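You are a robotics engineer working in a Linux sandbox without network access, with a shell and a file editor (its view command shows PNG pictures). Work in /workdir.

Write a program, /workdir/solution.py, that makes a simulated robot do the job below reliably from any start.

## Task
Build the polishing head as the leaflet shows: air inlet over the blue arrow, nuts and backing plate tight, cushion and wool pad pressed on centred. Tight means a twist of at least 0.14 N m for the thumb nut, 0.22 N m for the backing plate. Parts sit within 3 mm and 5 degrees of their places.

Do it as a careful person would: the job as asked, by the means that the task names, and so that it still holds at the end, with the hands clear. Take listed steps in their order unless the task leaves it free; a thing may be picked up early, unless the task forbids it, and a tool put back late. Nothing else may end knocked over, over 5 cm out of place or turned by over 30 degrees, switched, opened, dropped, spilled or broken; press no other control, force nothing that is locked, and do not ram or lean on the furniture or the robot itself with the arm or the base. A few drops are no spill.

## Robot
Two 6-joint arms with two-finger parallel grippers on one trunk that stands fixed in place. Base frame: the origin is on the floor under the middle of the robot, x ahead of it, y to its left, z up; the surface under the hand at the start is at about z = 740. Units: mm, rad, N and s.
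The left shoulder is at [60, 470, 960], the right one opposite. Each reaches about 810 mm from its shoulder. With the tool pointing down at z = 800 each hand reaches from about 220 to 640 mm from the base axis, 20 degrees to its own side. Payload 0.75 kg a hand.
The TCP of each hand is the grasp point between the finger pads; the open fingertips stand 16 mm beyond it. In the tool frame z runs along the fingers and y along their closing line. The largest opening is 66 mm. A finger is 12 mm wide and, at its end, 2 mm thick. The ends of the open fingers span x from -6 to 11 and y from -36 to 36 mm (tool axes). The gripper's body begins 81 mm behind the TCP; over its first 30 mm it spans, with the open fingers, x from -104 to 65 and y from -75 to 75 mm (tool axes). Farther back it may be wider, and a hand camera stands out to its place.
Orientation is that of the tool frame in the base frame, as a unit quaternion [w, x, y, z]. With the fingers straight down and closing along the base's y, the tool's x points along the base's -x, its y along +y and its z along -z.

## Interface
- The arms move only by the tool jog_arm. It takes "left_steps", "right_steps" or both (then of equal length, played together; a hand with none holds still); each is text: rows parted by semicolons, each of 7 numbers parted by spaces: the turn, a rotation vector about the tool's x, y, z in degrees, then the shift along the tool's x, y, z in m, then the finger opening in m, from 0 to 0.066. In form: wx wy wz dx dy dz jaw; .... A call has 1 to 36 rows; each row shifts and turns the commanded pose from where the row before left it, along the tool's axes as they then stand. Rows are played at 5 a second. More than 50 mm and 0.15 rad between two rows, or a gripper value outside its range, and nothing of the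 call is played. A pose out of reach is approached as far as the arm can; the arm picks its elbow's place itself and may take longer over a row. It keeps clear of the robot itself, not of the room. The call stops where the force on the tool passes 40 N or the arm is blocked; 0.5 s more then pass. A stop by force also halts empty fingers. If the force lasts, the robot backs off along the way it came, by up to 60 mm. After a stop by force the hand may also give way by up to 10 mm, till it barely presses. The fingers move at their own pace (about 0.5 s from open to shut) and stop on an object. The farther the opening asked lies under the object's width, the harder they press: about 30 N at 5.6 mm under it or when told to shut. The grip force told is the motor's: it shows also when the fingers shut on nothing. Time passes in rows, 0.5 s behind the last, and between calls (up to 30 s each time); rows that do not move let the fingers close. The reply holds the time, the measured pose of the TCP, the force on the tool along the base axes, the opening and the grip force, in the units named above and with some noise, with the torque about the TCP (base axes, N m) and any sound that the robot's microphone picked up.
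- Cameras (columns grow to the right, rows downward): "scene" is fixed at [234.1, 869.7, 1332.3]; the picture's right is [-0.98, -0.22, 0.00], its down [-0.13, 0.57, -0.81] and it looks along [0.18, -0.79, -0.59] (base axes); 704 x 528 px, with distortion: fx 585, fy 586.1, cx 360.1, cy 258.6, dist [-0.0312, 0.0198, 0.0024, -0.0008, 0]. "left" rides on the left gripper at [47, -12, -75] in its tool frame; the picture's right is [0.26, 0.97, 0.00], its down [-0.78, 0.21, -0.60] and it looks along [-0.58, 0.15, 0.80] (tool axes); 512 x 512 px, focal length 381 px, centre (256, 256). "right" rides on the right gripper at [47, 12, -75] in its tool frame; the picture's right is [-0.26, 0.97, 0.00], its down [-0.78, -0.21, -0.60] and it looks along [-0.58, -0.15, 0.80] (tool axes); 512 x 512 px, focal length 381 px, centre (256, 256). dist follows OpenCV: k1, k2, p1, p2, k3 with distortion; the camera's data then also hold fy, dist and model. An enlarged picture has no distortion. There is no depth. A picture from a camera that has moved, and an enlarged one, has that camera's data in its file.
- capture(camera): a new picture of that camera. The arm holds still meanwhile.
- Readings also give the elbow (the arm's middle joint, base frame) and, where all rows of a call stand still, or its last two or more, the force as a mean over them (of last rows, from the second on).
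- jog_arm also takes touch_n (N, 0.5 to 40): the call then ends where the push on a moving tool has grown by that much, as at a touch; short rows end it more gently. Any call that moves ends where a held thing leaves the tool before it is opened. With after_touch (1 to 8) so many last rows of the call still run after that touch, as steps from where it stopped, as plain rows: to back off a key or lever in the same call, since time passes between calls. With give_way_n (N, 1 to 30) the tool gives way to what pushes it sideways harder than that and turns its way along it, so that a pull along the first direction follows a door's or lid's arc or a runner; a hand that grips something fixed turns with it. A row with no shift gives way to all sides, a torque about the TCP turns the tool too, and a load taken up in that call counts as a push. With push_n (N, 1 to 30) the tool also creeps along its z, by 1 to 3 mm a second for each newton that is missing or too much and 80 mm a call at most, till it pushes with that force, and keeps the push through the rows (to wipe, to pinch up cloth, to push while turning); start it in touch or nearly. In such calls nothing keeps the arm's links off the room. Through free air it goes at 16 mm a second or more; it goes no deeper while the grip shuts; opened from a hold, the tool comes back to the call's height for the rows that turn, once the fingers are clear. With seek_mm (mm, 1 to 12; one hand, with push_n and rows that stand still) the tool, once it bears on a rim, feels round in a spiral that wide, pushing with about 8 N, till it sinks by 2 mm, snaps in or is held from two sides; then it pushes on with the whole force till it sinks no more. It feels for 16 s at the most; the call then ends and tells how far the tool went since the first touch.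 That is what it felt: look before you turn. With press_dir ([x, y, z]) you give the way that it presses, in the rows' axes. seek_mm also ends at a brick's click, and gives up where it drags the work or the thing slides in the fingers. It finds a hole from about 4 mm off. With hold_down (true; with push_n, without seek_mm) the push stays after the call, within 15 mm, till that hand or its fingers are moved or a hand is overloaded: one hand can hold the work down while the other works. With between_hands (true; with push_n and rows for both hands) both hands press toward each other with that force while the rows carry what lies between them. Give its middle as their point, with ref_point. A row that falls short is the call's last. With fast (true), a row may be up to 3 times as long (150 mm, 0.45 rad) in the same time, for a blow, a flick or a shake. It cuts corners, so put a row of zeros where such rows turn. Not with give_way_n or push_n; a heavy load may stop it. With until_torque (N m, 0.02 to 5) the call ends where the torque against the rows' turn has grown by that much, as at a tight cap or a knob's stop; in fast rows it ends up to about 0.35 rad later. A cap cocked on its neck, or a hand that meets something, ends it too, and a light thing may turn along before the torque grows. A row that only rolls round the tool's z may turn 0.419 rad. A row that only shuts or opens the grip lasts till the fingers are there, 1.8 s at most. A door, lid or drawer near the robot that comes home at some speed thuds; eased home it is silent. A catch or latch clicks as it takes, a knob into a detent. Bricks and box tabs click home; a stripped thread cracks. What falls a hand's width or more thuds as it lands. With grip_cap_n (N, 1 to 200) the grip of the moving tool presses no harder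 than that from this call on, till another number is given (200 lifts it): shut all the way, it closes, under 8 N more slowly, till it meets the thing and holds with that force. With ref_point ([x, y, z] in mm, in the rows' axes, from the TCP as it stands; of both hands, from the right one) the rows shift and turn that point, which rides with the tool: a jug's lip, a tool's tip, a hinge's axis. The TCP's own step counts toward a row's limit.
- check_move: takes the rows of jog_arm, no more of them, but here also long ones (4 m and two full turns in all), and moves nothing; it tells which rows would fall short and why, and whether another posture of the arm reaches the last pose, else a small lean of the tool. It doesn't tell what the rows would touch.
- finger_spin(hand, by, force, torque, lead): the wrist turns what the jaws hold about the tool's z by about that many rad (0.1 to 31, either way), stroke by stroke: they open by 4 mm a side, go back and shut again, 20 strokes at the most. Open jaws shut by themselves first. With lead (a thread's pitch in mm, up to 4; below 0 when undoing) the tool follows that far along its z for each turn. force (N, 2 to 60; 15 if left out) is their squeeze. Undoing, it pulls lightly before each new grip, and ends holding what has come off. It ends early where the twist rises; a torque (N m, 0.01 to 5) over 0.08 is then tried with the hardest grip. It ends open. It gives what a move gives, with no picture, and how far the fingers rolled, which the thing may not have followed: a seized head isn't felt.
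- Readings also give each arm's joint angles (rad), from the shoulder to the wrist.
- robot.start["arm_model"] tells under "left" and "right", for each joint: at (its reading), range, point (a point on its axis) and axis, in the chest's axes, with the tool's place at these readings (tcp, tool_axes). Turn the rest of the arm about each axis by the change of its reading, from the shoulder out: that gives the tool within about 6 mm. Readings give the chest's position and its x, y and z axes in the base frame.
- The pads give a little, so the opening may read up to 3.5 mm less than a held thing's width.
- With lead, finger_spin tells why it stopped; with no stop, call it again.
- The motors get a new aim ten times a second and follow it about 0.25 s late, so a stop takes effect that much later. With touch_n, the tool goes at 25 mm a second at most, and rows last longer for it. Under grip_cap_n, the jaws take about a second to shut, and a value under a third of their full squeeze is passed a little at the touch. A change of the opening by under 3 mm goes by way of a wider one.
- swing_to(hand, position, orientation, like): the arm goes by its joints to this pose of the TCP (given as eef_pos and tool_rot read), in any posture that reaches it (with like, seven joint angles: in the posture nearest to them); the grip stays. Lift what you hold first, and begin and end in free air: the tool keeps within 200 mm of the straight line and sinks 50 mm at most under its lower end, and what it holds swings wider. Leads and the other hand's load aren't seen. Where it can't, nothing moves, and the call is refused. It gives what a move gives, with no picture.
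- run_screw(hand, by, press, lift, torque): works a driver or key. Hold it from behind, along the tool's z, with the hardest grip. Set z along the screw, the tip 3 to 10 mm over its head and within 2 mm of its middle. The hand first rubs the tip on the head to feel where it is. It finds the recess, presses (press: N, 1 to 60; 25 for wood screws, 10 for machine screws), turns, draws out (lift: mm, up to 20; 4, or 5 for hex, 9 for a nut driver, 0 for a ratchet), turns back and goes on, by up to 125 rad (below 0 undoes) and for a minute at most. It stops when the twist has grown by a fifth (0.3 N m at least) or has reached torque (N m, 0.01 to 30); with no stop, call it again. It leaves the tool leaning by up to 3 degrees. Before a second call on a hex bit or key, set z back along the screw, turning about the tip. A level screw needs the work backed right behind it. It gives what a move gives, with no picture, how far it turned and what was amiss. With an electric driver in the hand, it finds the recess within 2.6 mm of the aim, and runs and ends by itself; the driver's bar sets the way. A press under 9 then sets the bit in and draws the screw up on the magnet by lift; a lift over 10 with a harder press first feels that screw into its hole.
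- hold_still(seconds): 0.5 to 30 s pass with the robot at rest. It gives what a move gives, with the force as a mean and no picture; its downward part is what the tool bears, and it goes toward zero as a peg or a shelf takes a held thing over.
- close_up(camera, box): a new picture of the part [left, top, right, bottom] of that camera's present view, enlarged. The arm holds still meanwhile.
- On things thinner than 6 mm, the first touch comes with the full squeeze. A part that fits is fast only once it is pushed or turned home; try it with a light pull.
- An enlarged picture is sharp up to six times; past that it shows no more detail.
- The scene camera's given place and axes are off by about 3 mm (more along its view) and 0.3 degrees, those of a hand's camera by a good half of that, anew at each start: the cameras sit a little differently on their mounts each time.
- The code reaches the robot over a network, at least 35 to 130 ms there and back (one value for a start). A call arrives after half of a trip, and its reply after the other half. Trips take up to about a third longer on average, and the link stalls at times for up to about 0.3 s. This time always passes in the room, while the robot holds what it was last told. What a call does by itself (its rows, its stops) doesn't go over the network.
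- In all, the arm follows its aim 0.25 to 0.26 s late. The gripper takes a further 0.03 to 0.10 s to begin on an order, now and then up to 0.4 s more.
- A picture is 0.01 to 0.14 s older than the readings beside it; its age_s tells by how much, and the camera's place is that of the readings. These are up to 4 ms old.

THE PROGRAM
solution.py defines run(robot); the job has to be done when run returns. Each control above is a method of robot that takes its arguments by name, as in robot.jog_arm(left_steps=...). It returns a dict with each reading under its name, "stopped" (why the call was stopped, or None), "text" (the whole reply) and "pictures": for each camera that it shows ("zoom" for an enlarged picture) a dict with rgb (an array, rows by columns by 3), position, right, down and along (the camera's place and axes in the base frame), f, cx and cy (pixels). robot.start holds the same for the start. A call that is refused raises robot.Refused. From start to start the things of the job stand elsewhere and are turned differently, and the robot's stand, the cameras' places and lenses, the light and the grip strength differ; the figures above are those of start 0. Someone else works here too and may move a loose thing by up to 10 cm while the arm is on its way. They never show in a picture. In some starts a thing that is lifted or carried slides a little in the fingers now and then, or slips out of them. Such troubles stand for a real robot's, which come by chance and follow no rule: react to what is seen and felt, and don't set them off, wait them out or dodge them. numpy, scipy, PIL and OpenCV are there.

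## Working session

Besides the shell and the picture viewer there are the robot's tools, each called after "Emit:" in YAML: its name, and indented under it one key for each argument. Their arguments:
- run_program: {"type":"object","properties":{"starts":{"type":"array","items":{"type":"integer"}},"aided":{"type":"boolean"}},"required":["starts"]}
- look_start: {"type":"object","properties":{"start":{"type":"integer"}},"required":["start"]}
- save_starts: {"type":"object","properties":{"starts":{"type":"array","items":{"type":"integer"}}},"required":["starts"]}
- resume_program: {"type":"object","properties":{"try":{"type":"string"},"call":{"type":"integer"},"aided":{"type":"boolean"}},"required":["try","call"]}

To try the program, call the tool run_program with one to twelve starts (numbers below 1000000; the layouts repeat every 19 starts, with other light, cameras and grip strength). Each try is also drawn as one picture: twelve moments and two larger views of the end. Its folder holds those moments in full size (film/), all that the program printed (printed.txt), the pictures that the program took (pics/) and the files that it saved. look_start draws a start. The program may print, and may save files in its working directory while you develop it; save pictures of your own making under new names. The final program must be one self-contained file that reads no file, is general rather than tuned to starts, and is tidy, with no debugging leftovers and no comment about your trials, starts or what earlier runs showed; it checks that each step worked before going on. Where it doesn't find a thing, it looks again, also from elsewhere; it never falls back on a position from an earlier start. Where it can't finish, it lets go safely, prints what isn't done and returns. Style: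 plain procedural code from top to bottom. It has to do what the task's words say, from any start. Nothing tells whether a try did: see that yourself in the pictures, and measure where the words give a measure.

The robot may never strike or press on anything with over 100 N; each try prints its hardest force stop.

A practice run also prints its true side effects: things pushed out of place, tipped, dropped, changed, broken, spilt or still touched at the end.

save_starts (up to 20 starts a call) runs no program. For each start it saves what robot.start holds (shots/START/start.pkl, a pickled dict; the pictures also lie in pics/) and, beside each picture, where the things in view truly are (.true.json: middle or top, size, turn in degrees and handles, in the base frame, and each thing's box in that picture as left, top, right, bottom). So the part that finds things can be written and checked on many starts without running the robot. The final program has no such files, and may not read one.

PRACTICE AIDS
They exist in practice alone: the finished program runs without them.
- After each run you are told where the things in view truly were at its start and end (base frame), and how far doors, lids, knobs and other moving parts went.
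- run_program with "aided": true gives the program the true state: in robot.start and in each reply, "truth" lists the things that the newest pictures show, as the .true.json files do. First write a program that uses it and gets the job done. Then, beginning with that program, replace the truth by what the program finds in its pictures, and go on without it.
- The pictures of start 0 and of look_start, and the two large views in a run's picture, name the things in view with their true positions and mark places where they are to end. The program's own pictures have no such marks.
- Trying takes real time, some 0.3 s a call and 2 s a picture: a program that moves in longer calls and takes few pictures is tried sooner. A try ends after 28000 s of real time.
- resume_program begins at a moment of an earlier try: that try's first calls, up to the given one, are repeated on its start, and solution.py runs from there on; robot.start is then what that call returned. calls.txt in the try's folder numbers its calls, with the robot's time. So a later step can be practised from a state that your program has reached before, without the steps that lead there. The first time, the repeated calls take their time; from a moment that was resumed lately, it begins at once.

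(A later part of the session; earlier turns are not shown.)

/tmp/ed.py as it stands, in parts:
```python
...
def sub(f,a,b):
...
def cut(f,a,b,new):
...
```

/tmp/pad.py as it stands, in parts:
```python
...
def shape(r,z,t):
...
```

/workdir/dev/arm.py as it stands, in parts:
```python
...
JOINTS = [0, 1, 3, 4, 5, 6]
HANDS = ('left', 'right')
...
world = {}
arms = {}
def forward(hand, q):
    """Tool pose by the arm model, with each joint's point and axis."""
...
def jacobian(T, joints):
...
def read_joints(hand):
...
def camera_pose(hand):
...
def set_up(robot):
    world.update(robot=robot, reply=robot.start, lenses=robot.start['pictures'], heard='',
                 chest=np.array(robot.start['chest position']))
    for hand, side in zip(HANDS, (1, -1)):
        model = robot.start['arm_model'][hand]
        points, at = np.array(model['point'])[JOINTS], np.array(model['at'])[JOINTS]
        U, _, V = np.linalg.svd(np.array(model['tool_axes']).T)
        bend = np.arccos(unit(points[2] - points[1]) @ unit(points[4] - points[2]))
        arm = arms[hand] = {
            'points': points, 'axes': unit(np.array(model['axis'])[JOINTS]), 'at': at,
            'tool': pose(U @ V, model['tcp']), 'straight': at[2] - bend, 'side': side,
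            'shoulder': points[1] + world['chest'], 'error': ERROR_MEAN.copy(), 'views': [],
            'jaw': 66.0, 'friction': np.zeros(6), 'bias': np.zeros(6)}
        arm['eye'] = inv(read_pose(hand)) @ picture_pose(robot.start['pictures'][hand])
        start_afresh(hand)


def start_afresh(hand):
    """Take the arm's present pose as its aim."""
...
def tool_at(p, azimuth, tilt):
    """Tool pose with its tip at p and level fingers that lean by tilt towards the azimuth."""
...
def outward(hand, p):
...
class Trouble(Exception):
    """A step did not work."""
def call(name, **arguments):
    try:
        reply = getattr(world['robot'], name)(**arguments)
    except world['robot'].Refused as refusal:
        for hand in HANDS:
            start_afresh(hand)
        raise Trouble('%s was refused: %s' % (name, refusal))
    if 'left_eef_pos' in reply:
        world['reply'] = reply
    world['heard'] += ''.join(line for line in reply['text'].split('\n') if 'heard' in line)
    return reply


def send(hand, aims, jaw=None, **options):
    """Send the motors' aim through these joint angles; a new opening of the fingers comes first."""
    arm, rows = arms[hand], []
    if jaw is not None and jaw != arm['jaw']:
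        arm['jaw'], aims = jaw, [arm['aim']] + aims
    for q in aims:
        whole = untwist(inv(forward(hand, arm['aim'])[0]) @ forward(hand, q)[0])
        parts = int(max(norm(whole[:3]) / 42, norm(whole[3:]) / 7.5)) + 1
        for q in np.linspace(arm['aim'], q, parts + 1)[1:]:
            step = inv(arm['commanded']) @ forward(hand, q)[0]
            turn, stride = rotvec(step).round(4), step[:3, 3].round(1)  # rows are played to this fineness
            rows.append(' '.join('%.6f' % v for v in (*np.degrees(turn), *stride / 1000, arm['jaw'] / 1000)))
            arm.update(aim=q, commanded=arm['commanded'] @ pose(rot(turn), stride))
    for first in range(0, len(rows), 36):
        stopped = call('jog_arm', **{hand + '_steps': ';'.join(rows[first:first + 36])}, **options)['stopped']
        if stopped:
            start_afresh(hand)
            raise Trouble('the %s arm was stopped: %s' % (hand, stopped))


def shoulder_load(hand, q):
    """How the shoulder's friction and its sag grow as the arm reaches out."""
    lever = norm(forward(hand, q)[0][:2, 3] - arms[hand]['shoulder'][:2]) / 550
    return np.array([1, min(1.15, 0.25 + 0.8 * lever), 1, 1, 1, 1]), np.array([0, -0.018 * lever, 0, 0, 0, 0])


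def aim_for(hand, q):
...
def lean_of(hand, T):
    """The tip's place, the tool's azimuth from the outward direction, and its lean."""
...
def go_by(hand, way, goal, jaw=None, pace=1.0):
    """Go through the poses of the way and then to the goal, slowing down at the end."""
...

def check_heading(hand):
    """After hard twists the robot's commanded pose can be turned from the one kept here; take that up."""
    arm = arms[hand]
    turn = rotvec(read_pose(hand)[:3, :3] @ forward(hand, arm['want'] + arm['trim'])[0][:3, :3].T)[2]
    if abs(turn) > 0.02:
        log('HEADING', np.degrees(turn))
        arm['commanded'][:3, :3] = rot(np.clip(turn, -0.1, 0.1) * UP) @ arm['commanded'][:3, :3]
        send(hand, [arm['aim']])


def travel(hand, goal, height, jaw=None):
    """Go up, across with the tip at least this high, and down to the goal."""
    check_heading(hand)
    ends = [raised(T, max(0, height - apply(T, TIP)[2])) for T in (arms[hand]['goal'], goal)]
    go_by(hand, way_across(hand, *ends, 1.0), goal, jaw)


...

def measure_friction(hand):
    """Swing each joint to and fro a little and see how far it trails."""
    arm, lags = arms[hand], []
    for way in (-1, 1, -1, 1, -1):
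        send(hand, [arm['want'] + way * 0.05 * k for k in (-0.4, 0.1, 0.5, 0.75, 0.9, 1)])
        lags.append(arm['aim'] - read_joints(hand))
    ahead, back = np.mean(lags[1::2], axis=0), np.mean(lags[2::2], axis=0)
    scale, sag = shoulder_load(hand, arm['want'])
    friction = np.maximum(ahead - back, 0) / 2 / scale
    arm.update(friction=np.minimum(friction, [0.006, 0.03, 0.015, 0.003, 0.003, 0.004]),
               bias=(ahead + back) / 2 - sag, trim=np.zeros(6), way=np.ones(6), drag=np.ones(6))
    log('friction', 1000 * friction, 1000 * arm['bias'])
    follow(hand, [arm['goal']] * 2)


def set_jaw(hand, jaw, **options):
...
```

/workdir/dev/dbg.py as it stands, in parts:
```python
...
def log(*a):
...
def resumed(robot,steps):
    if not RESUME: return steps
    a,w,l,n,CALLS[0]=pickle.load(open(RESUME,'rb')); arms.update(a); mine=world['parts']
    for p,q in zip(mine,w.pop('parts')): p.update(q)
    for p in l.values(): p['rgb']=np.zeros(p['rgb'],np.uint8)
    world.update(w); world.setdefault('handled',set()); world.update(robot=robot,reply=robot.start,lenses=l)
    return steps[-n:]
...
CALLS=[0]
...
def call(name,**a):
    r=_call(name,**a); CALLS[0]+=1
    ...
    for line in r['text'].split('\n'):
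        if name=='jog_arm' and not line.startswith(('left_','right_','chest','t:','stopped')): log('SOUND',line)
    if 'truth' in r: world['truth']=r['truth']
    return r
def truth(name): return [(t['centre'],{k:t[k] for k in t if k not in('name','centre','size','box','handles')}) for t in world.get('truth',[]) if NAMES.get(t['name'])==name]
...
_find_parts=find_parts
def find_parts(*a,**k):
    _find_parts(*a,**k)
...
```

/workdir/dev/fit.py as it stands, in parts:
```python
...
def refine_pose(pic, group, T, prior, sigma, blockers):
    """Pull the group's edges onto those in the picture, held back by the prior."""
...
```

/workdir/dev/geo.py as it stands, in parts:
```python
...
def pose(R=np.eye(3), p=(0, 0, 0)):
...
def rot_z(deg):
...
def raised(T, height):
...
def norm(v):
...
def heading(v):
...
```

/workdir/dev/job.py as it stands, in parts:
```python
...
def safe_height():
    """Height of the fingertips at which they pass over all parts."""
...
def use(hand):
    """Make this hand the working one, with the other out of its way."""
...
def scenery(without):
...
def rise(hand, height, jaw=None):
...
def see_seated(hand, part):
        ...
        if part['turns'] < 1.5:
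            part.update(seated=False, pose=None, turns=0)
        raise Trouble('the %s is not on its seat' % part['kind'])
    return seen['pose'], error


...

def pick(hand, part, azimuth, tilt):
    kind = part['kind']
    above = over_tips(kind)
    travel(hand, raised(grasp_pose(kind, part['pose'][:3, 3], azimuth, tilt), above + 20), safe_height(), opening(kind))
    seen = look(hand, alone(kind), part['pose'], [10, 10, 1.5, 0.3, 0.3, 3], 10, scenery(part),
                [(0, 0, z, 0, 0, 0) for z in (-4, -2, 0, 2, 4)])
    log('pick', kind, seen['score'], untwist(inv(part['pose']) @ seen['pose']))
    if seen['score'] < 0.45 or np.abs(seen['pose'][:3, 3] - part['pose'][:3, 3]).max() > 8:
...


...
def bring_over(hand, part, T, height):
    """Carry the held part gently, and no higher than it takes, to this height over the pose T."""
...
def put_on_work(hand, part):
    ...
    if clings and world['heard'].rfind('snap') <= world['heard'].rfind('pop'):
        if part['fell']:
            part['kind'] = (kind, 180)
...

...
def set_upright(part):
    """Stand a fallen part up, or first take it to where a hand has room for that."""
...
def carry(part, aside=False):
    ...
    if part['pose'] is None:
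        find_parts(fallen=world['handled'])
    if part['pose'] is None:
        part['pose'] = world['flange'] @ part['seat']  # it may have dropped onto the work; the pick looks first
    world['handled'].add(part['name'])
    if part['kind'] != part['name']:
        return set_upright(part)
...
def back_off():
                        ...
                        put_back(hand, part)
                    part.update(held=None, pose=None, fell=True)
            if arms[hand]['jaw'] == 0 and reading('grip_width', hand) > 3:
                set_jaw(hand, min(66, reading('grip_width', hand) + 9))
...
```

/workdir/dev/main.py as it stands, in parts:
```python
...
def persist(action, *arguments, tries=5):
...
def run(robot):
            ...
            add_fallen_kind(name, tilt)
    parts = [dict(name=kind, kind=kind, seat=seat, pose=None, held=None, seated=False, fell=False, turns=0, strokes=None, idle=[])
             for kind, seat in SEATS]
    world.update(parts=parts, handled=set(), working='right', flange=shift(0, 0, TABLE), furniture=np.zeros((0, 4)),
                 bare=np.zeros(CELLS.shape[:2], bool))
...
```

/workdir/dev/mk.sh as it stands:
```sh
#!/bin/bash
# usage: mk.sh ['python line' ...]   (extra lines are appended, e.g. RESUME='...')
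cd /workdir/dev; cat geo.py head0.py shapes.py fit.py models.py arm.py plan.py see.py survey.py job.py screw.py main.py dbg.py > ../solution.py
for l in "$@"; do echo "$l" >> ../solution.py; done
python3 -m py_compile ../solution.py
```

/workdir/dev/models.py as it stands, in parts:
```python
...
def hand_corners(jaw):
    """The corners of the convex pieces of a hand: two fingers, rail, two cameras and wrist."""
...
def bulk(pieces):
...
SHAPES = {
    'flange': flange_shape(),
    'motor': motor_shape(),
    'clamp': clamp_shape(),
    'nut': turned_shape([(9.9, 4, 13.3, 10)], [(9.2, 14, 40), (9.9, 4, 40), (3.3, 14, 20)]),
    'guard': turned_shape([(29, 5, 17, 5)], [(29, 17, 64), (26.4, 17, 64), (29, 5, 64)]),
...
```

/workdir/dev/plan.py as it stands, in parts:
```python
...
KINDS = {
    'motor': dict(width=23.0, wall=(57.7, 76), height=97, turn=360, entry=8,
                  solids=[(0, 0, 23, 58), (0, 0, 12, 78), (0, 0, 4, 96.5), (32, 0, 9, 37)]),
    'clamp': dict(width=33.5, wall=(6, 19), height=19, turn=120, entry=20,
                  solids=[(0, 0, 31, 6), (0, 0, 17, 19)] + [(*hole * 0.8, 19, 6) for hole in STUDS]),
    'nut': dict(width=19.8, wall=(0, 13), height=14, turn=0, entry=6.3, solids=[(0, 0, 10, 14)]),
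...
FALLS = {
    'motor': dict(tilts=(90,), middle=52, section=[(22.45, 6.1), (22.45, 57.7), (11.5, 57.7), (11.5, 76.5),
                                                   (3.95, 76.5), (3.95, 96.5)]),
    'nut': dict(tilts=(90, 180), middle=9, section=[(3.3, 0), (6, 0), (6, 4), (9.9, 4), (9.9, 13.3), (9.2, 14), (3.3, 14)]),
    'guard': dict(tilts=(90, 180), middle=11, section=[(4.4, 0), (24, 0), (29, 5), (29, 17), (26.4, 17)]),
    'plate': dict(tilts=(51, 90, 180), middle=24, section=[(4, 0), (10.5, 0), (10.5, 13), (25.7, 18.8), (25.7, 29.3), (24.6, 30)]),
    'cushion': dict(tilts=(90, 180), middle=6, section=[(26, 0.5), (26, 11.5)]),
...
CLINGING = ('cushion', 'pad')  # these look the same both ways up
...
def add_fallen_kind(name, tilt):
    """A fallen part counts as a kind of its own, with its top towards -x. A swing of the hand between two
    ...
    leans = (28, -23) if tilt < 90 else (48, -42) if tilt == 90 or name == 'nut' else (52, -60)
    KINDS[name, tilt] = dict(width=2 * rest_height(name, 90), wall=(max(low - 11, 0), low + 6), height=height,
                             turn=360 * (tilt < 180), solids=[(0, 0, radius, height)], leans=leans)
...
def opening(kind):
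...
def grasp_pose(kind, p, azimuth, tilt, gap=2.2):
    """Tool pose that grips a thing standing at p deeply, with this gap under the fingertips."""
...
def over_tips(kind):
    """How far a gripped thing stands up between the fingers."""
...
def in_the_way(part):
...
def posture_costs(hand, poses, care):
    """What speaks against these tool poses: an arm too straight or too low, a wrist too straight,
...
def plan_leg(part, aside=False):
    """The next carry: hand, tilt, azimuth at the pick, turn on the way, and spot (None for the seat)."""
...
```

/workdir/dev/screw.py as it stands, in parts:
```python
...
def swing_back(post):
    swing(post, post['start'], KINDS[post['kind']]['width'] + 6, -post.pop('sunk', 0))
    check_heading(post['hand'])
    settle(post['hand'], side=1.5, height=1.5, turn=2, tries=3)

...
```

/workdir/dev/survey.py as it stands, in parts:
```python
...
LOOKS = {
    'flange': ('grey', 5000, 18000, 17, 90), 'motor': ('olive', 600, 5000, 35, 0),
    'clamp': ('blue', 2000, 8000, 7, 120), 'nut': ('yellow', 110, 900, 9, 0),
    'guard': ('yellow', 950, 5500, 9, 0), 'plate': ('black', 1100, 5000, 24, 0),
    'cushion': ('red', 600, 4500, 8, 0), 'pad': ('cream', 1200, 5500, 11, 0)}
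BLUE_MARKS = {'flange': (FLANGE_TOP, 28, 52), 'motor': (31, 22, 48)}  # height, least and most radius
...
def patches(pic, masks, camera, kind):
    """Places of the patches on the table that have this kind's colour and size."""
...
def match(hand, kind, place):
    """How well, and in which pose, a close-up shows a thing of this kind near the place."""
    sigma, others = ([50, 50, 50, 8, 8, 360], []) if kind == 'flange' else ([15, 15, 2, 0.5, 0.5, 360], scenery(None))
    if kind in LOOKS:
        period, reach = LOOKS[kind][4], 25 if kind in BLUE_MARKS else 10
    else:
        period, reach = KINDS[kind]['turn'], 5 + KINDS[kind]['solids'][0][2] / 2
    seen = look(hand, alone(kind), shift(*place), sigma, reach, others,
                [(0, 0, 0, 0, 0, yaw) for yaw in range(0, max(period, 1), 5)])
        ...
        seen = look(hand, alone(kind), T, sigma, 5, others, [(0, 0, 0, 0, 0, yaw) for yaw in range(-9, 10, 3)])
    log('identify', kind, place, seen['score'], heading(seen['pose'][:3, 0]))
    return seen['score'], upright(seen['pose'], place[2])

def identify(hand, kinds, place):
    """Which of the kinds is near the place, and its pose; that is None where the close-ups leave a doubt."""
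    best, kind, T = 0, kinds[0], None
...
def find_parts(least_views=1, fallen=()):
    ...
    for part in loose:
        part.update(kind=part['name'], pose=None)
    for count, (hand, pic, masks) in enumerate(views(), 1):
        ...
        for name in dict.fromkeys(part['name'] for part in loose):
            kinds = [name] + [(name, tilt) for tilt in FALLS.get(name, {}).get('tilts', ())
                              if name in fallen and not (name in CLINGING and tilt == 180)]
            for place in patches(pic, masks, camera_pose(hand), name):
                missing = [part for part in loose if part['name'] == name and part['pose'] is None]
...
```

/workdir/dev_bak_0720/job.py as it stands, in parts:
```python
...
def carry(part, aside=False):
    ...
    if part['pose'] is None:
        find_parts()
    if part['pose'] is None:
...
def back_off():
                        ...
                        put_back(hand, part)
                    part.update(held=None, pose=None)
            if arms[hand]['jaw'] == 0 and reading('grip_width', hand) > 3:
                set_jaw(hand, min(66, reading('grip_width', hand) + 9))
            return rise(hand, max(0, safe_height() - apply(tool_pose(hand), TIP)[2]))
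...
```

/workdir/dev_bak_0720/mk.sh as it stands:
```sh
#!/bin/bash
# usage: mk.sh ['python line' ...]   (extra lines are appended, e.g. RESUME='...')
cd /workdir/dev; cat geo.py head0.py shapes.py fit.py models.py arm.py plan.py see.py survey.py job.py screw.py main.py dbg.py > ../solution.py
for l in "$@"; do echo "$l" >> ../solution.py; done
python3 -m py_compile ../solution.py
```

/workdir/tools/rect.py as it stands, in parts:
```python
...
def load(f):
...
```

```bash
cd /workdir; cat > /tmp/disc.py <<'EOF'
import pickle,numpy as np,collections,glob
NAMES={'air motor':'motor','clamp flange':'clamp','thumb nut':'nut','splash guard':'guard','backing plate':'plate','foam cushion':'cushion','small wool pad':'pad'}
tab=collections.defaultdict(list)
for f in sorted(glob.glob('runs/048_start*/fits.pkl')):
    R=pickle.load(open(f,'rb')); groups=collections.OrderedDict()
    for r in R:
        if r['by']!='match': continue
        k=r['group'][0][0]; name=k if isinstance(k,str) else k[0]
        if name=='flange': continue
        P=(r['camera']@r['prior'])[:3,3]
        key=(name,tuple(r['camera'][:3,3].round(-1)),tuple((P[:2]/25).round()))
        groups.setdefault(key,[]).append((k,r,P))
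    for key,g in groups.items():
        ks=list(dict.fromkeys(k for k,_,_ in g))
        if len(ks)<2: continue
        P=g[0][2]; ts=[t for t in g[0][1]['truth'] or [] if NAMES.get(t['name'])==key[0] and np.linalg.norm(np.array(t['centre'][:2])-P[:2])<30]
        st=(key[0],int(round(ts[0].get('tilt',0)/10)*10) if ts else 'none')
        tab[st].append(([round([r['score'] for k2,r,_ in g if k2==k][-1],2) for k in ks],f[14:16],g[0][1]['n']))
for st in sorted(tab,key=str):
    v=[x for x in tab[st] if len(x[0])==max(len(y[0]) for y in tab[st])]; A=np.array([x[0] for x in v])
    print(st,len(v),'mean',A.mean(0).round(2),'min',A.min(0),'max',A.max(0),'wins',np.bincount((A-0.03*np.arange(A.shape[1]).clip(0,1)).argmax(1)))
    if len(v)<14 and st[1]!='none': print('    ',[(x[1],x[2],x[0]) for x in v[:8]])
EOF
python3 /tmp/disc.py; grep -E "pick|grasp|width|held|STOPPED|RIGHT|DROPPED" runs/048_start68/log.txt | sed -e "s/np.float64//g; s/np.int64//g; s/array//g" | head -32 | cut -c1-170
```

```text
('cushion', 'none') 5 mean [0.08 0.16] min [0.06 0.1 ] max [0.1  0.25] wins [1 4]
('cushion', 0) 10 mean [0.77 0.17] min [0.22 0.09] max [0.9 0.3] wins [10]
     [('60', 152, [0.84, 0.2]), ('60', 177, [0.84, 0.2]), ('60', 192, [0.22, 0.21]), ('60', 205, [0.85, 0.11]), ('63', 194, [0.8, 0.15]), ('64', 224, [0.82, 0.15]), ('64', 245, [0.9, 0.3]), ('67', 244, [0.81, 0.19])]
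('cushion', 180) 3 mean [0.57 0.19] min [0.47 0.13] max [0.66 0.28] wins [3]
     [('68', 152, [0.66, 0.16]), ('68', 164, [0.58, 0.28]), ('68', 177, [0.47, 0.13])]
('guard', 0) 32 mean [0.87 0.18 0.63] min [0.08 0.11 0.49] max [0.98 0.25 0.92] wins [29  0  3]
('motor', 'none') 35 mean [0.06 0.11] min [0. 0.] max [0.41 0.52] wins [21 14]
('motor', 0) 42 mean [0.72 0.21] min [0.15 0.12] max [0.82 0.47] wins [41  1]
('motor', 90) 18 mean [0.16 0.53] min [0.07 0.1 ] max [0.72 0.65] wins [ 1 17]
('nut', 'none') 7 mean [0.13 0.16 0.14] min [0. 0. 0.] max [0.3  0.37 0.29] wins [3 3 1]
('nut', 0) 106 mean [0.84 0.33 0.4 ] min [0.23 0.   0.09] max [0.94 0.62 0.87] wins [103   0   3]
('nut', 180) 24 mean [0.66 0.37 0.71] min [0.56 0.32 0.62] max [0.78 0.44 0.77] wins [ 9  0 15]
('nut', 90) 19 mean [0.35 0.57 0.32] min [0. 0. 0.] max [0.81 0.96 0.76] wins [ 2 16  1]
('plate', 'none') 17 mean [0.07 0.15 0.15 0.09] min [0.03 0.05 0.04 0.02] max [0.15 0.24 0.37 0.19] wins [ 2 10  5]
('plate', 0) 4 mean [0.7  0.3  0.21 0.23] min [0.61 0.2  0.18 0.12] max [0.76 0.37 0.24 0.32] wins [4]
     [('62', 168, [0.61, 0.37, 0.21, 0.32]), ('62', 211, [0.68, 0.2, 0.18, 0.12]), ('62', 287, [0.73, 0.28, 0.21, 0.16]), ('70', 180, [0.76, 0.33, 0.24, 0.31])]
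('plate', 180) 23 mean [0.5  0.24 0.16 0.43] min [0.3  0.17 0.12 0.32] max [0.59 0.33 0.26 0.5 ] wins [20  0  0  3]
('plate', 50) 6 mean [0.23 0.51 0.19 0.16] min [0.08 0.37 0.13 0.1 ] max [0.66 0.59 0.25 0.34] wins [1 5]
     [('62', 138, [0.15, 0.53, 0.18, 0.13]), ('64', 131, [0.08, 0.5, 0.22, 0.1]), ('66', 64, [0.23, 0.59, 0.25, 0.14]), ('66', 91, [0.14, 0.53, 0.16, 0.12]), ('66', 120, [0.11, 0.52, 0.13, 0.12]), ('70', 117, [0.66, 0.37, 0.21, 0.34])]
215 pick motor 0.79 [-0.55 -0.47 -0.13  0.08 -0.02 -0.46]
226 grasp [-0.19 -0.47  0.33 -0.14 -0.09 -0.22]
228 width 22.2 32.1 [-0.01 -0.5   0.52 -0.25 -0.07 -0.11]
230 held motor 0.8 22.2 [ 0.27  0.6  -0.16 -0.23  0.3   0.22]
246 DROPPED motor h 83.56 tilt 44.73 [320.     0.   741.84] [([245.0, 51.0, 761.0], {'yaw': 150.0, 'tilt': 90, 'foot_top_z': [734.0, 788.0]})]
279 RIGHT ('motor', 90) {'hand': 'left', 'tilt': (20), 'azimuth': (-119.85217403159234), 'spot': ([320.  , 120.  , 741.84]), 'yaw': (230.14782596840766), 'cost': (8.87406
288 pick ('motor', 90) 0.66 [ 1.74 -0.03  1.13  0.   -0.02  0.06]
301 grasp [ 0.38 -0.39  0.12 -0.03  0.03 -0.06]
303 width 44.0 33.2 [ 0.17 -0.09  0.02 -0.03  0.03 -0.06]
305 STOPPED jog_arm stopped in row 5 (left hand): the held thing left the tool; the commanded p | 0.1 [238.43  48.38 790.55]
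305 TROUBLE the left arm was stopped: stopped in row 5 (left hand): the held thing left the tool; the commanded pose is now the measured one
343 RIGHT ('motor', 90) {'hand': 'left', 'tilt': (16), 'azimuth': (-123.68504563135066), 'spot': ([320.  , 120.  , 741.84]), 'yaw': (-123.68504563135066), 'cost': (8.6246
352 pick ('motor', 90) 0.63 [ 1.23 -0.55  0.86  0.   -0.02 -0.  ]
363 grasp [-0.57  0.83 -0.78  0.32  0.17 -0.1 ]
364 width 43.7 33.4 [ 0.02  0.54 -0.26  0.43 -0.04  0.03]
366 STOPPED jog_arm stopped in row 5 (left hand): the held thing left the tool; the commanded p | 0.0 [243.33  49.86 789.8 ]
366 TROUBLE the left arm was stopped: stopped in row 5 (left hand): the held thing left the tool; the commanded pose is now the measured one
404 RIGHT ('motor', 90) {'hand': 'left', 'tilt': (12), 'azimuth': (-124.6903447940805), 'spot': ([320.  , 120.  , 741.84]), 'yaw': (-124.6903447940805), 'cost': (8.257481
413 pick ('motor', 90) 0.6 [ 1.52 -0.26  1.09  0.   -0.05  0.  ]
424 grasp [-0.83  0.2  -0.34  0.05  0.12 -0.  ]
425 width 43.7 33.3 [-0.3   0.07  0.67  0.01 -0.01  0.27]
428 held ('motor', 90) 0.61 43.7 [-0.62  0.25  0.45  0.26 -0.4   0.32]
433 held ('motor', 90) 0.55 43.7 [-0.1   0.07  0.28 -0.1   0.08  0.02]
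445 RIGHT ('motor', 90) {'hand': 'left', 'spot': None, 'yaw': (-124.6903447940805), 'cost': (4.325923098675978)}
451 pick ('motor', 90) 0.65 [-0.73 -0.39  0.58  0.    0.07  0.11]
462 grasp [ 0.82 -0.4   0.63 -0.2  -0.19  0.11]
463 width 44.0 33.0 [-0.51  0.55  0.81  0.15 -0.2  -0.03]
466 STOPPED jog_arm stopped in row 5 (left hand): the held thing left the tool; the commanded p | 0.0 [316.18 114.44 791.84]
466 TROUBLE the left arm was stopped: stopped in row 5 (left hand): the held thing left the tool; the commanded pose is now the measured one
470 RESULT trouble motor the left arm was stopped: stopped in row 5 (left hand): the held thing left the tool; the commanded pose is now the measured one
476 pick nut 0.88 [-0.62 -1.1  -1.09  0.01 -0.    0.  ]
486 grasp [-0.05 -1.17  1.33  0.26 -0.39 -0.31]
```

```bash
cd /workdir; cat > /tmp/pk.py <<'EOF'
import pickle,numpy as np,glob,sys
NAMES={'air motor':'motor','clamp flange':'clamp','thumb nut':'nut','splash guard':'guard','backing plate':'plate','foam cushion':'cushion','small wool pad':'pad'}
want={(('plate',180),180):2,(('plate',51),50):2,(('nut',180),180):2,(('nut',90),90):1,('cushion',180):2,('guard',0):0,(('motor',90),90):1,(('guard',180),0):0}
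out=[]
for f in sorted(glob.glob('runs/048_start*/fits.pkl')):
    used=set()
    for r in pickle.load(open(f,'rb')):
        if r['by']!='match': continue
        k=r['group'][0][0]; name=k if isinstance(k,str) else k[0]
        P=(r['camera']@r['prior'])[:3,3]
        ts=[t for t in r['truth'] or [] if NAMES.get(t['name'])==name and np.linalg.norm(np.array(t['centre'][:2])-P[:2])<30]
        if not ts: continue
        key=(k,int(round(ts[0].get('tilt',0)/10)*10))
        if key==('guard',0) and r['score']<.6 and len(out)<12 and key not in used: out.append(f[:-8]+'fit%03d.jpg'%r['n']); used.add(key)
        if want.get(key,0)>0 and (key not in used or k=='cushion'): want[key]-=1; used.add(key); out.append(f[:-8]+'fit%03d.jpg'%r['n'])
print(' '.join(out[:12]))
EOF
F=$(python3 /tmp/pk.py); echo $F; python3 tools/mont.py /tmp/m1.png 4 320 $F
```

```text
runs/048_start60/fit039.jpg runs/048_start60/fit075.jpg runs/048_start60/fit116.jpg runs/048_start61/fit091.jpg runs/048_start61/fit128.jpg runs/048_start62/fit139.jpg runs/048_start62/fit241.jpg runs/048_start63/fit093.jpg runs/048_start63/fit141.jpg runs/048_start64/fit132.jpg runs/048_start67/fit215.jpg runs/048_start68/fit152.jpg
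```

View /tmp/m1.png

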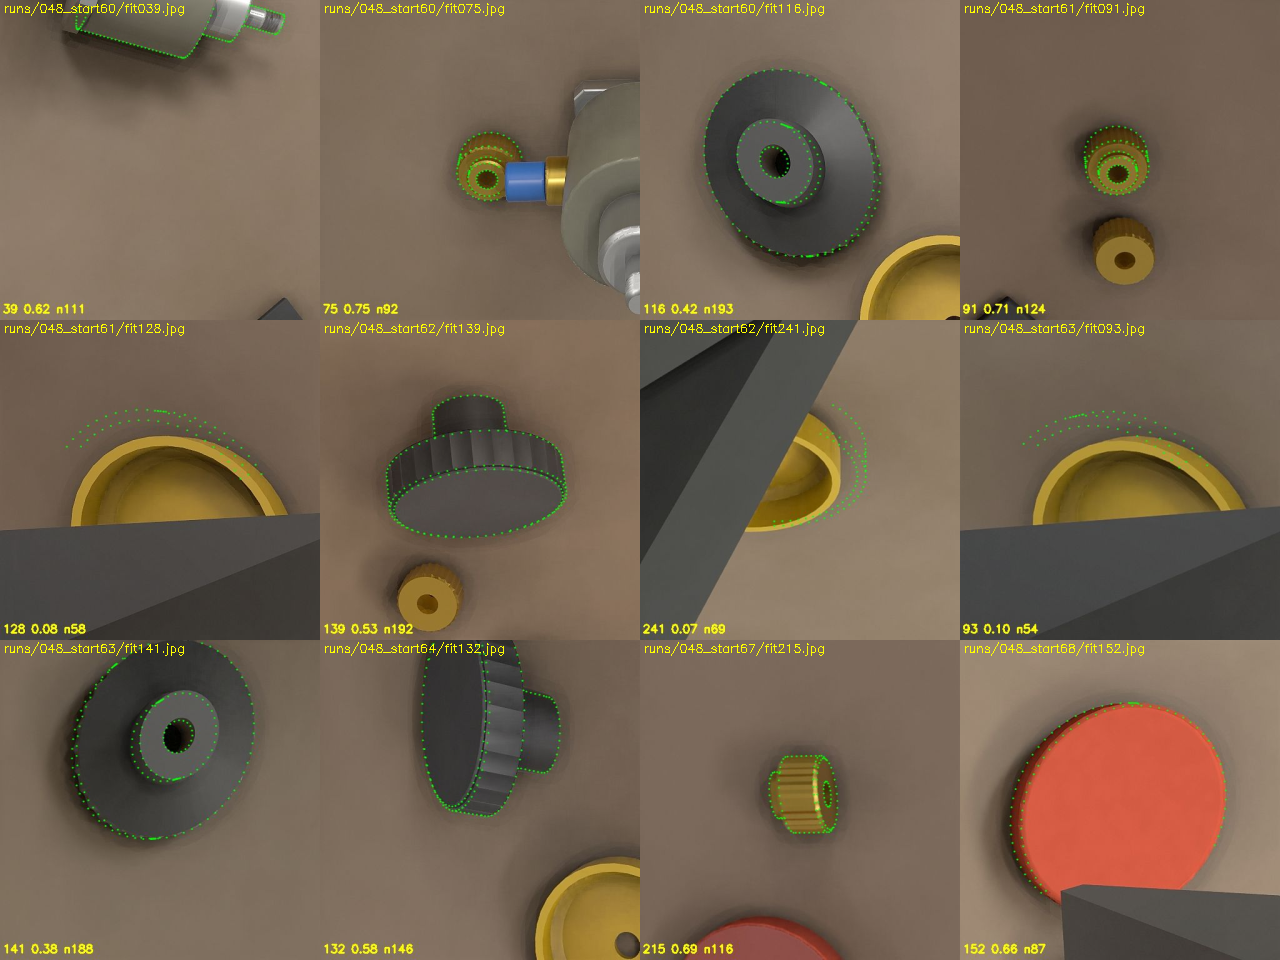

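```bash
cd /workdir; ls runs/048_start60/pics | sed -n '100,104p'; grep -E "fit (116|115) " runs/048_start60/log.txt; cat dev/off.py; sed -n 1,60p dev/vis.py | grep -n "^def " ; python3 tools/mont.py /tmp/m1.png 3 512 runs/048_start60/fit116.jpg runs/048_start63/fit141.jpg runs/048_start62/fit139.jpg
```

```text
193_zoom.png
195_zoom.json
195_zoom.png
197_zoom.json
197_zoom.png
     fit 115 call 503 0.17 n202 [ 0.78 -1.14 -0.33  0.   -0.04  0.06]
     fit 116 call 505 0.42 n193 [-1.55 -3.23 -0.55  0.54 -0.03 12.83]
import sys,json,pickle,glob,time
for f in('geo','head0','shapes','fit','models','arm','plan'): exec(open('/workdir/dev/%s.py'%f).read())
_v=open('/workdir/dev/vis.py').read(); exec(_v[_v.index('def overlay'):])
NAMES={'air motor':'motor','clamp flange':'clamp','thumb nut':'nut','splash guard':'guard','backing plate':'plate','foam cushion':'cushion','small wool pad':'pad'}
def truth_pose(t):
    p=np.array([*t['centre'][:2],740.]); a=0
    if t['name']=='air motor': a=t['yaw']-90; p-=rot_z(a)@[8.5,0,0]
    if t['name']=='clamp flange': a=t['yaw']+90; p-=rot_z(a)@[10,0,0]
    return pose(rot_z(a),p)
def truth_of(s):
    names={}
    for f in glob.glob(f'/workdir/shots/{s}/pics/*.true.json'):
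        j=json.load(open(f))
        for t in j if isinstance(j,list) else j.get('things',[]): names[(t['name'],tuple(t['centre'])[:2])]=t
    return list(names.values())
class Fake:
    def __init__(s,n): s.start=pickle.load(open(f'/workdir/shots/{n}/start.pkl','rb'))
8:def cam_pose(c):
10:def read_pose(h,r):
12:def mount(h):
15:def overlay(pic,group,T,blockers=(),k=2,crop=True,im=None):
24:def plot(xs,ys,title='',w=300,h=240,line=False):
36:def grid(ims,cols,out):
40:def adjust(maker,d,free,views,reaches=(3,3,2,2,1.5,1.5),sig=None):
```

View /tmp/m1.png

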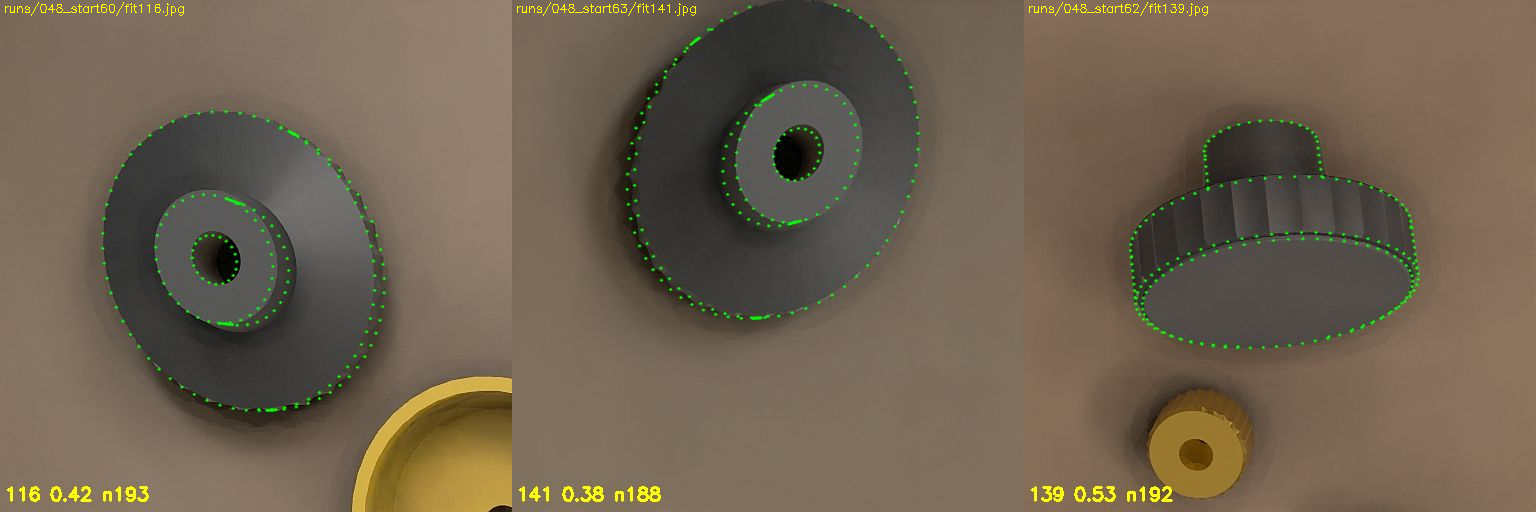

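```bash
cd /workdir; cat > /tmp/sec.py <<'EOF'
exec(open('/workdir/dev/off.py').read())
import re
def samples(kind,tilt,n=6):
    out=[]; name=kind[0]
    for f in sorted(glob.glob('/workdir/runs/048_start*/fits.pkl')):
        calls=dict((int(a),int(b)) for a,b in re.findall(r'fit (\d+) call (\d+)',open(f[:-8]+'log.txt').read())); k=0
        for r in pickle.load(open(f,'rb')):
            if r['by']!='match' or r['group'][0][0]!=kind or r['score']<.3: continue
            P=(r['camera']@r['prior'])[:3,3]
            ts=[t for t in r['truth'] or [] if NAMES.get(t['name'])==name and np.linalg.norm(np.array(t['centre'][:2])-P[:2])<20]
            if ts and abs(ts[0].get('tilt',0)-tilt)<6 and k<2:
                b=f[:-8]+'pics/%03d_zoom'%calls[r['n']]; j=json.load(open(b+'.json')); k+=1
                out.append((dict(rgb=cv2.imread(b+'.png')[:,:,::-1].copy(),f=j['f'],cx=j['cx'],cy=j['cy']),r))
    return out[:n]
def score(name,tilt,section,S):
    FALLS[name]['section']=section; add_fallen_kind(name,tilt)
    return np.mean([refine_pose(p,[(SHAPES[name,tilt],np.eye(4))],r['fit'],r['prior'],np.array([15,15,2,.5,.5,360]),[(bulk(hand_corners(66)[:2]),np.eye(4))][:0])['score'] for p,r in S])
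S=samples(('plate',180),180,8); print(len(S))
mk=lambda x:[(x[0],0),(x[1],0),(x[1],x[2]),(x[3],x[4]),(x[3],x[5]),(24.6,30)]
x=np.array([4.2,11,14,25.5,18.8,29.3]); best=score('plate',180,mk(x),S); print(best)
for step in(1,.5,.25):
    for k in range(6):
        for d in(1,-1):
            while True:
                y=x.copy(); y[k]+=d*step*(2 if k in(2,4) else .6); s=score('plate',180,mk(y),S)
                if s>best+.002 and y[5]<30: x,best=y,s
                else: break
    print(x,best)
S2=samples(('plate',51),51)
print(score('plate',51,mk(x),S2),score('plate',51,mk([4,10.5,13,25.7,18.8,29.3]),S2), score('plate',52,mk(x),S2))
EOF
python3 /tmp/sec.py
```

```text
Traceback (most recent call last):
  File "/tmp/sec.py", line 18, in <module>
    S=samples(('plate',180),180,8); print(len(S))
  File "/tmp/sec.py", line 12, in samples
    b=f[:-8]+'pics/%03d_zoom'%calls[r['n']]; j=json.load(open(b+'.json')); k+=1
                                                         ~~~~^^^^^^^^^^^
FileNotFoundError: [Errno 2] No such file or directory: '/workdir/runs/048_start60/pics/605_zoom.json'
```

```bash
cd /workdir; ls runs/048_start60/pics | grep png | sed -n '100,150p' | tr '\n' ' '; ls runs/048_start60/pics | wc -l; grep -E "fit (11[4-8]|14[0-4]) " runs/048_start60/log.txt
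```

```text
401_zoom.png 403_zoom.png 405_zoom.png 408_zoom.png 410_zoom.png 412_zoom.png 414_zoom.png 416_zoom.png 418_zoom.png 421_left.png 423_zoom.png 425_zoom.png 427_zoom.png 428_scene.png 431_zoom.png 443_zoom.png 450_scene.png 454_left.png 456_zoom.png 458_zoom.png 460_zoom.png 462_zoom.png 464_zoom.png 466_zoom.png 468_zoom.png 470_zoom.png 472_zoom.png 475_left.png 477_zoom.png 479_zoom.png 482_zoom.png 484_zoom.png 486_zoom.png 488_zoom.png 490_zoom.png 492_zoom.png 494_zoom.png 497_left.png 499_zoom.png 501_zoom.png 502_scene.png 505_zoom.png 518_zoom.png 524_scene.png 528_left.png 530_zoom.png 532_zoom.png 534_zoom.png 536_zoom.png 538_zoom.png 540_zoom.png 588
     fit 114 call 501 0.25 n170 [   1.92   -0.39    0.02    0.01    0.02 -130.13]
     fit 115 call 503 0.17 n202 [ 0.78 -1.14 -0.33  0.   -0.04  0.06]
     fit 116 call 505 0.42 n193 [-1.55 -3.23 -0.55  0.54 -0.03 12.83]
     fit 117 call 507 0.87 n121 [ 1.28 -1.9  -0.48 -0.09 -0.05  8.09]
     fit 118 call 509 0.73 n96 [-0.39  0.31  1.4  -0.41 -0.13  0.71]
     fit 140 call 580 0.84 n96 [ -0.19  -2.39   1.27   0.04  -0.13 -43.4 ]
     fit 141 call 585 0.78 n258 [ 2.99  3.45 -0.27 -0.22 -0.18 63.04]
     fit 142 call 587 0.85 n102 [-0.63 -1.91  0.52  0.24 -0.09 -7.76]
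     fit 143 call 589 0.30 n108 [ 2.16  6.67  0.38 -0.    0.02 72.35]
     fit 144 call 591 0.40 n132 [ 0.38  0.19  0.88 -0.01 -0.01 -8.59]
```

```bash
cd /workdir; python3 - <<'EOF'
s=open('/tmp/sec.py').read()
s=s.replace("b=f[:-8]+'pics/%03d_zoom'%calls[r['n']]","b=sorted(glob.glob(f[:-8]+'pics/*_zoom.png'),key=lambda p:int(p.split('/')[-1].split('_')[0]))[r['n']-1][:-4]")
open('/tmp/sec.py','w').write(s)
EOF
python3 /tmp/sec.py
```

```text
8
0.6784990383162401
[ 4.2 11.  16.  25.5 18.8 29.3] 0.6873979108554835
[ 4.2 11.  16.  25.5 18.8 29.3] 0.6873979108554835
[ 4.35 11.   16.   25.5  18.8  29.3 ] 0.7037074408122703
0.4755886392566971 0.5349374272033328 0.4478898398305932
```

```bash
cd /workdir; cp -r dev dev_bak_0830; cat /tmp/ed.py; cd dev; cat > /tmp/e1.py <<'EOF'
exec(open('/tmp/ed.py').read())
sub('arm.py',"""            'tool': pose(U @ V, model['tcp']), 'straight': at[2] - bend, 'side': side,
""","""            'tool': pose(U @ V, model['tcp']), 'straight': at[2] - bend, 'side': side,
            'limits': np.array(model['range'])[JOINTS].T + [[0.05], [-0.05]],
""")
sub('arm.py',"""def send(hand, aims, jaw=None, **options):""",'''def reset_aim(hand):
    """Command the present pose outright, so that the robot counts later rows from the same pose as this program."""
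    arm = arms[hand]
    start_afresh(hand)
    q = np.clip(aim_for(hand, arm['want']), *arm['limits'])
    T = forward(hand, q)[0]
    call('swing_to', hand=hand, position=T[:3, 3].tolist(), like=np.insert(q, 2, 0).tolist(),
         orientation=np.roll(Rotation.from_matrix(T[:3, :3]).as_quat(), 1).tolist())
    arm.update(aim=q, commanded=T)


def send(hand, aims, jaw=None, **options):''')
sub('arm.py',"""    for q in aims:
        whole""","""    for q in np.clip(aims, *arm['limits']):
        whole""")
cut('arm.py',"        stopped = call('jog_arm'","def shoulder_load","""        reply = call('jog_arm', **{hand + '_steps': ';'.join(rows[first:first + 36])}, **options)
        if reply['stopped']:
            start_afresh(hand)
            raise Trouble('the %s arm was stopped: %s' % (hand, reply['stopped']))
        if 'out of reach' in reply['text']:
            reset_aim(hand)
            raise Trouble('a pose was out of the %s arm\\'s reach' % hand)


""")
cut('arm.py',"def check_heading","def travel",'''def check_aim(hand):
    """Hard twists can turn the robot's commanded pose away from the one kept here; then set it anew."""
    arm = arms[hand]
    off = read_joints(hand) - np.clip(arm['want'] + arm['trim'], *arm['limits'])
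    turn = np.degrees(jacobian(*forward(hand, arm['want']))[3:] @ off)
    if abs(turn[2]) > 1.2 or norm(turn) > 3:
        log('HEADING', turn)
        reset_aim(hand)


''')
sub('arm.py',"    check_heading(hand)\n","    check_aim(hand)\n")
sub('screw.py',"    check_heading(post['hand'])\n","")
sub('see.py',"    measure_friction(hand)\n","    reset_aim(hand)\n    measure_friction(hand)\n")
# fallen parts
sub('plan.py',"section=[(4, 0), (10.5, 0), (10.5, 13), (25.7, 18.8), (25.7, 29.3), (24.6, 30)]","section=[(4.3, 0), (11, 0), (11, 16), (25.6, 18.8), (25.6, 29.3), (24.6, 30)]")
sub('plan.py',"max(low - 11, 0)","max(low - 15, 0)")
sub('survey.py',"""    sigma, others = ([50, 50, 50, 8, 8, 360], []) if kind == 'flange' else ([15, 15, 2, 0.5, 0.5, 360], scenery(None))
    if kind in LOOKS:
        period, reach = LOOKS[kind][4], 25 if kind in BLUE_MARKS else 10
    else:
        period, reach = KINDS[kind]['turn'], 5 + KINDS[kind]['solids'][0][2] / 2
""","""    if kind == 'flange':
        sigma, others, period, reach = [50, 50, 50, 8, 8, 360], [], 90, 25
    elif kind in LOOKS:
        sigma, others, period, reach = [15, 15, 2, 0.5, 0.5, 360], scenery(None), LOOKS[kind][4], 25 if kind == 'motor' else 10
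    else:
        sigma, others, period, reach = [15, 15, 2, 1.5, 1.5, 360], scenery(None), KINDS[kind]['turn'], 5 + KINDS[kind]['solids'][0][2] / 2
""")
sub('survey.py',"log('identify', kind, place, seen['score'], heading(seen['pose'][:3, 0]))","log('identify', kind, place, seen['score'], heading(seen['pose'][:3, 0]), 'dz', seen['pose'][2, 3] - place[2])")
cut('survey.py',"def find_parts","    loose =",'''def ways_to_lie(name):
    """The kinds that a part may be found as."""
    tilts = FALLS[name]['tilts'] if name in world['fallen'] and name in FALLS else ()
    return [name] + [(name, tilt) for tilt in tilts if not (name in CLINGING and tilt == 180)]


def find_parts(least_views=1):
    """Find all loose parts anew."""
''')
sub('survey.py',"part.update(kind=part['name'], pose=None)","part.update(kind=part['name'], pose=None, sure=len(ways_to_lie(part['name'])) == 1)")
cut('survey.py',"            kinds = [name] + [","            for place in patches(pic, masks, camera_pose(hand), name)","")
sub('survey.py',"identify(hand, kinds, place)\n        if count","identify(hand, ways_to_lie(name), place)\n        if count")
sub('job.py',"""            part.update(seated=False, pose=None, turns=0)
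""","""            part.update(seated=False, pose=None, turns=0)
            world['fallen'].add(part['name'])
""")
sub('job.py',"""def pick(hand, part, azimuth, tilt):""",'''def check_lie(hand, part):
    """See from close by which way up a part lies that has fallen."""
    kind, place = part['kind'], part['pose'][:3, 3]
    part['pose'] = None
    part['kind'], T = identify(hand, ways_to_lie(part['name']), place)
    log('LIE', kind, part['kind'], [(t[0], t[1].get('tilt')) for t in truth(part['name']) if norm(np.array(t[0][:2]) - place[:2]) < 30])
    part.update(pose=T, sure=True)
    if part['kind'] != kind or T is None:
        raise Trouble('the %s does not lie as it seemed to' % part['name'])


def pick(hand, part, azimuth, tilt):''')
sub('job.py',"""safe_height(), opening(kind))
    seen""","""safe_height(), opening(kind))
    if not part['sure']:
        check_lie(hand, part)
    seen""")
sub('job.py',"if part['fell']:","if kind in world['fallen']:")
sub('job.py',"find_parts(fallen=world['handled'])","find_parts()")
sub('job.py',"    world['handled'].add(part['name'])\n","")
sub('job.py',"                    part.update(held=None, pose=None, fell=True)\n","                    part.update(held=None, pose=None)\n                    world['fallen'].add(part['name'])\n")
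sub('main.py',"fell=False","sure=True")
sub('main.py',"handled=set()","fallen=set()")
sub('dbg.py',"world.setdefault('handled',set())","world.setdefault('fallen',set())")
sub('dbg.py',"line.startswith(('left_','right_','chest','t:','stopped'))","line.startswith(('left_','right_','chest','t:','stopped','left joints allow','right joints allow'))")
EOF
python3 /tmp/e1.py; grep -n "def check_lie" -A12 job.py | head -3; sed -n '/^def send/,/^def shoulder_load/p' arm.py
```

```text
import sys; sys.path.insert(0,'/workdir/dev')
def sub(f,a,b):
    s=open('/workdir/dev/'+f).read(); assert s.count(a)==1,(f,a[:60],s.count(a)); open('/workdir/dev/'+f,'w').write(s.replace(a,b))
def cut(f,a,b,new):
    s=open('/workdir/dev/'+f).read(); i=s.index(a); j=s.index(b,i) if b else len(s); open('/workdir/dev/'+f,'w').write(s[:i]+new+s[j:])
109:def check_lie(hand, part):
110-    """See from close by which way up a part lies that has fallen."""
111-    kind, place = part['kind'], part['pose'][:3, 3]
def send(hand, aims, jaw=None, **options):
    """Send the motors' aim through these joint angles; a new opening of the fingers comes first."""
    arm, rows = arms[hand], []
    if jaw is not None and jaw != arm['jaw']:
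        arm['jaw'], aims = jaw, [arm['aim']] + aims
    for q in np.clip(aims, *arm['limits']):
        whole = untwist(inv(forward(hand, arm['aim'])[0]) @ forward(hand, q)[0])
        parts = int(max(norm(whole[:3]) / 42, norm(whole[3:]) / 7.5)) + 1
        for q in np.linspace(arm['aim'], q, parts + 1)[1:]:
            step = inv(arm['commanded']) @ forward(hand, q)[0]
            turn, stride = rotvec(step).round(4), step[:3, 3].round(1)  # rows are played to this fineness
            rows.append(' '.join('%.6f' % v for v in (*np.degrees(turn), *stride / 1000, arm['jaw'] / 1000)))
            arm.update(aim=q, commanded=arm['commanded'] @ pose(rot(turn), stride))
    for first in range(0, len(rows), 36):
        reply = call('jog_arm', **{hand + '_steps': ';'.join(rows[first:first + 36])}, **options)
        if reply['stopped']:
            start_afresh(hand)
            raise Trouble('the %s arm was stopped: %s' % (hand, reply['stopped']))
        if 'out of reach' in reply['text']:
            reset_aim(hand)
            raise Trouble('a pose was out of the %s arm\'s reach' % hand)


def shoulder_load(hand, q):
```

```bash
cd /workdir/dev; cat > /tmp/e1.py <<'EOF'
exec(open('/tmp/ed.py').read())
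sub('arm.py',"""        for hand in HANDS:
            start_afresh(hand)
        raise Trouble('%s was refused""","""        start_afresh(world['working'])
        raise Trouble('%s was refused""")
EOF
python3 /tmp/e1.py; cat > x5.py <<'EOF'
STOP_AT=20
_free=free_spots
def free_spots(part,solids): return _free(part,solids*[1,1,1,1]+[0,0,25,0]) or _free(part,solids)
def make_room():
    rng=np.random.default_rng(int(abs(arms['right']['error'][0])*1e6))
    P=world['parts']
    def state(part): return [(t[0],t[1].get('tilt')) for t in truth(part['name'])]
    def drop(part):
        if part['pose'] is None: find_parts()
        if part['pose'] is None or part['kind']!=part['name']: return False
        world['fallen'].add(part['name'])
        if part['name']!='motor' and rng.random()<.5:
            for k in range(1+(part['name']=='nut')):
                part['kind']=(part['name'],180 if k==0 else 90)
                if k:
                    find_parts(); part=next((p for p in P if p['name']=='nut' and p['kind']==('nut',90)),None)
                    if part is None: break
                    part['pose']=part['pose']@pose(rot_z(180)); part['sure']=True
                for _ in range(3):
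                    if part['pose'] is not None: set_upright(part)
            call('capture',camera='scene'); log('DROPPED flip',state(part) if part else None); return True
        leg=plan_leg(part,True); hand=leg['hand']; use(hand); pick(hand,part,leg['azimuth'],leg['tilt'])
        spots=free_spots(part,in_the_way(part)); spots=[s for s in spots if s[0]>350 and s[1]*arms[hand]['side']>50] or [leg['spot']]
        T=pose(rot_z(heading(part['pose'][:3,0])+leg['turn']),spots[rng.integers(len(spots))])
        h=rng.uniform(60,110); bring_over(hand,part,T,h)
        tip,turn,tilt=lean_of(hand,arms[hand]['goal'])
        for _ in range(20):
            new=tilt+rng.uniform(15,40)*rng.choice([-1,1]); G=tool_at(tip,outward(hand,tip)+turn,new)
            if posture_costs(hand,G[None],.3)[0]<5: go_by(hand,[],G,pace=0.4); break
        set_jaw(hand,66); part.update(held=None,pose=None)
        call('hold_still',seconds=2.0); call('capture',camera='scene')
        log('DROPPED',part['name'],'h',h,'tilt',new-tilt,state(part))
        rise(hand,40)
        return True
    def right(name):
        for _ in range(7):
            mine=[p for p in P if p['name']==name and not p['seated']]
            if any(p['pose'] is None for p in mine):
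                find_parts(); call('capture',camera='scene')
                log('FOUND',[(p['kind'],None if p['pose'] is None else p['pose'][:2,3].round()) for p in mine],state(mine[0]))
            if any(p['pose'] is None for p in mine): return log('RESULT lost',name)
            part=max(mine,key=lambda p:(p['kind']!=name,-abs(p['pose'][0,3]-380)))
            if part['kind']==name:
                leg=plan_leg(part,True); use(leg['hand'])
                travel(leg['hand'],raised(grasp_pose(name,part['pose'][:3,3],leg['azimuth'],leg['tilt']),over_tips(name)+20),safe_height(),opening(name))
                check_lie(leg['hand'],part); call('capture',camera='scene')
                return log('RESULT upright',name,state(part))
            set_upright(part)
        log('RESULT not upright',name)
    for k in (2,5,6,0):
        part=P[k]; name=part['name']; log('TEST',name,'calls',CALLS[0])
        try:
            if persist(drop,part,tries=2): persist(right,name,tries=4)
        except Trouble as t: log('RESULT trouble',name,t)
        for p in P:
            if p['name']==name and p['pose'] is None: p.update(seated=True)
        world['fallen'].discard(name) if all(p['kind']==name for p in P if p['name']==name) else None
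EOF
./mk.sh
```

```text
(no output)
```

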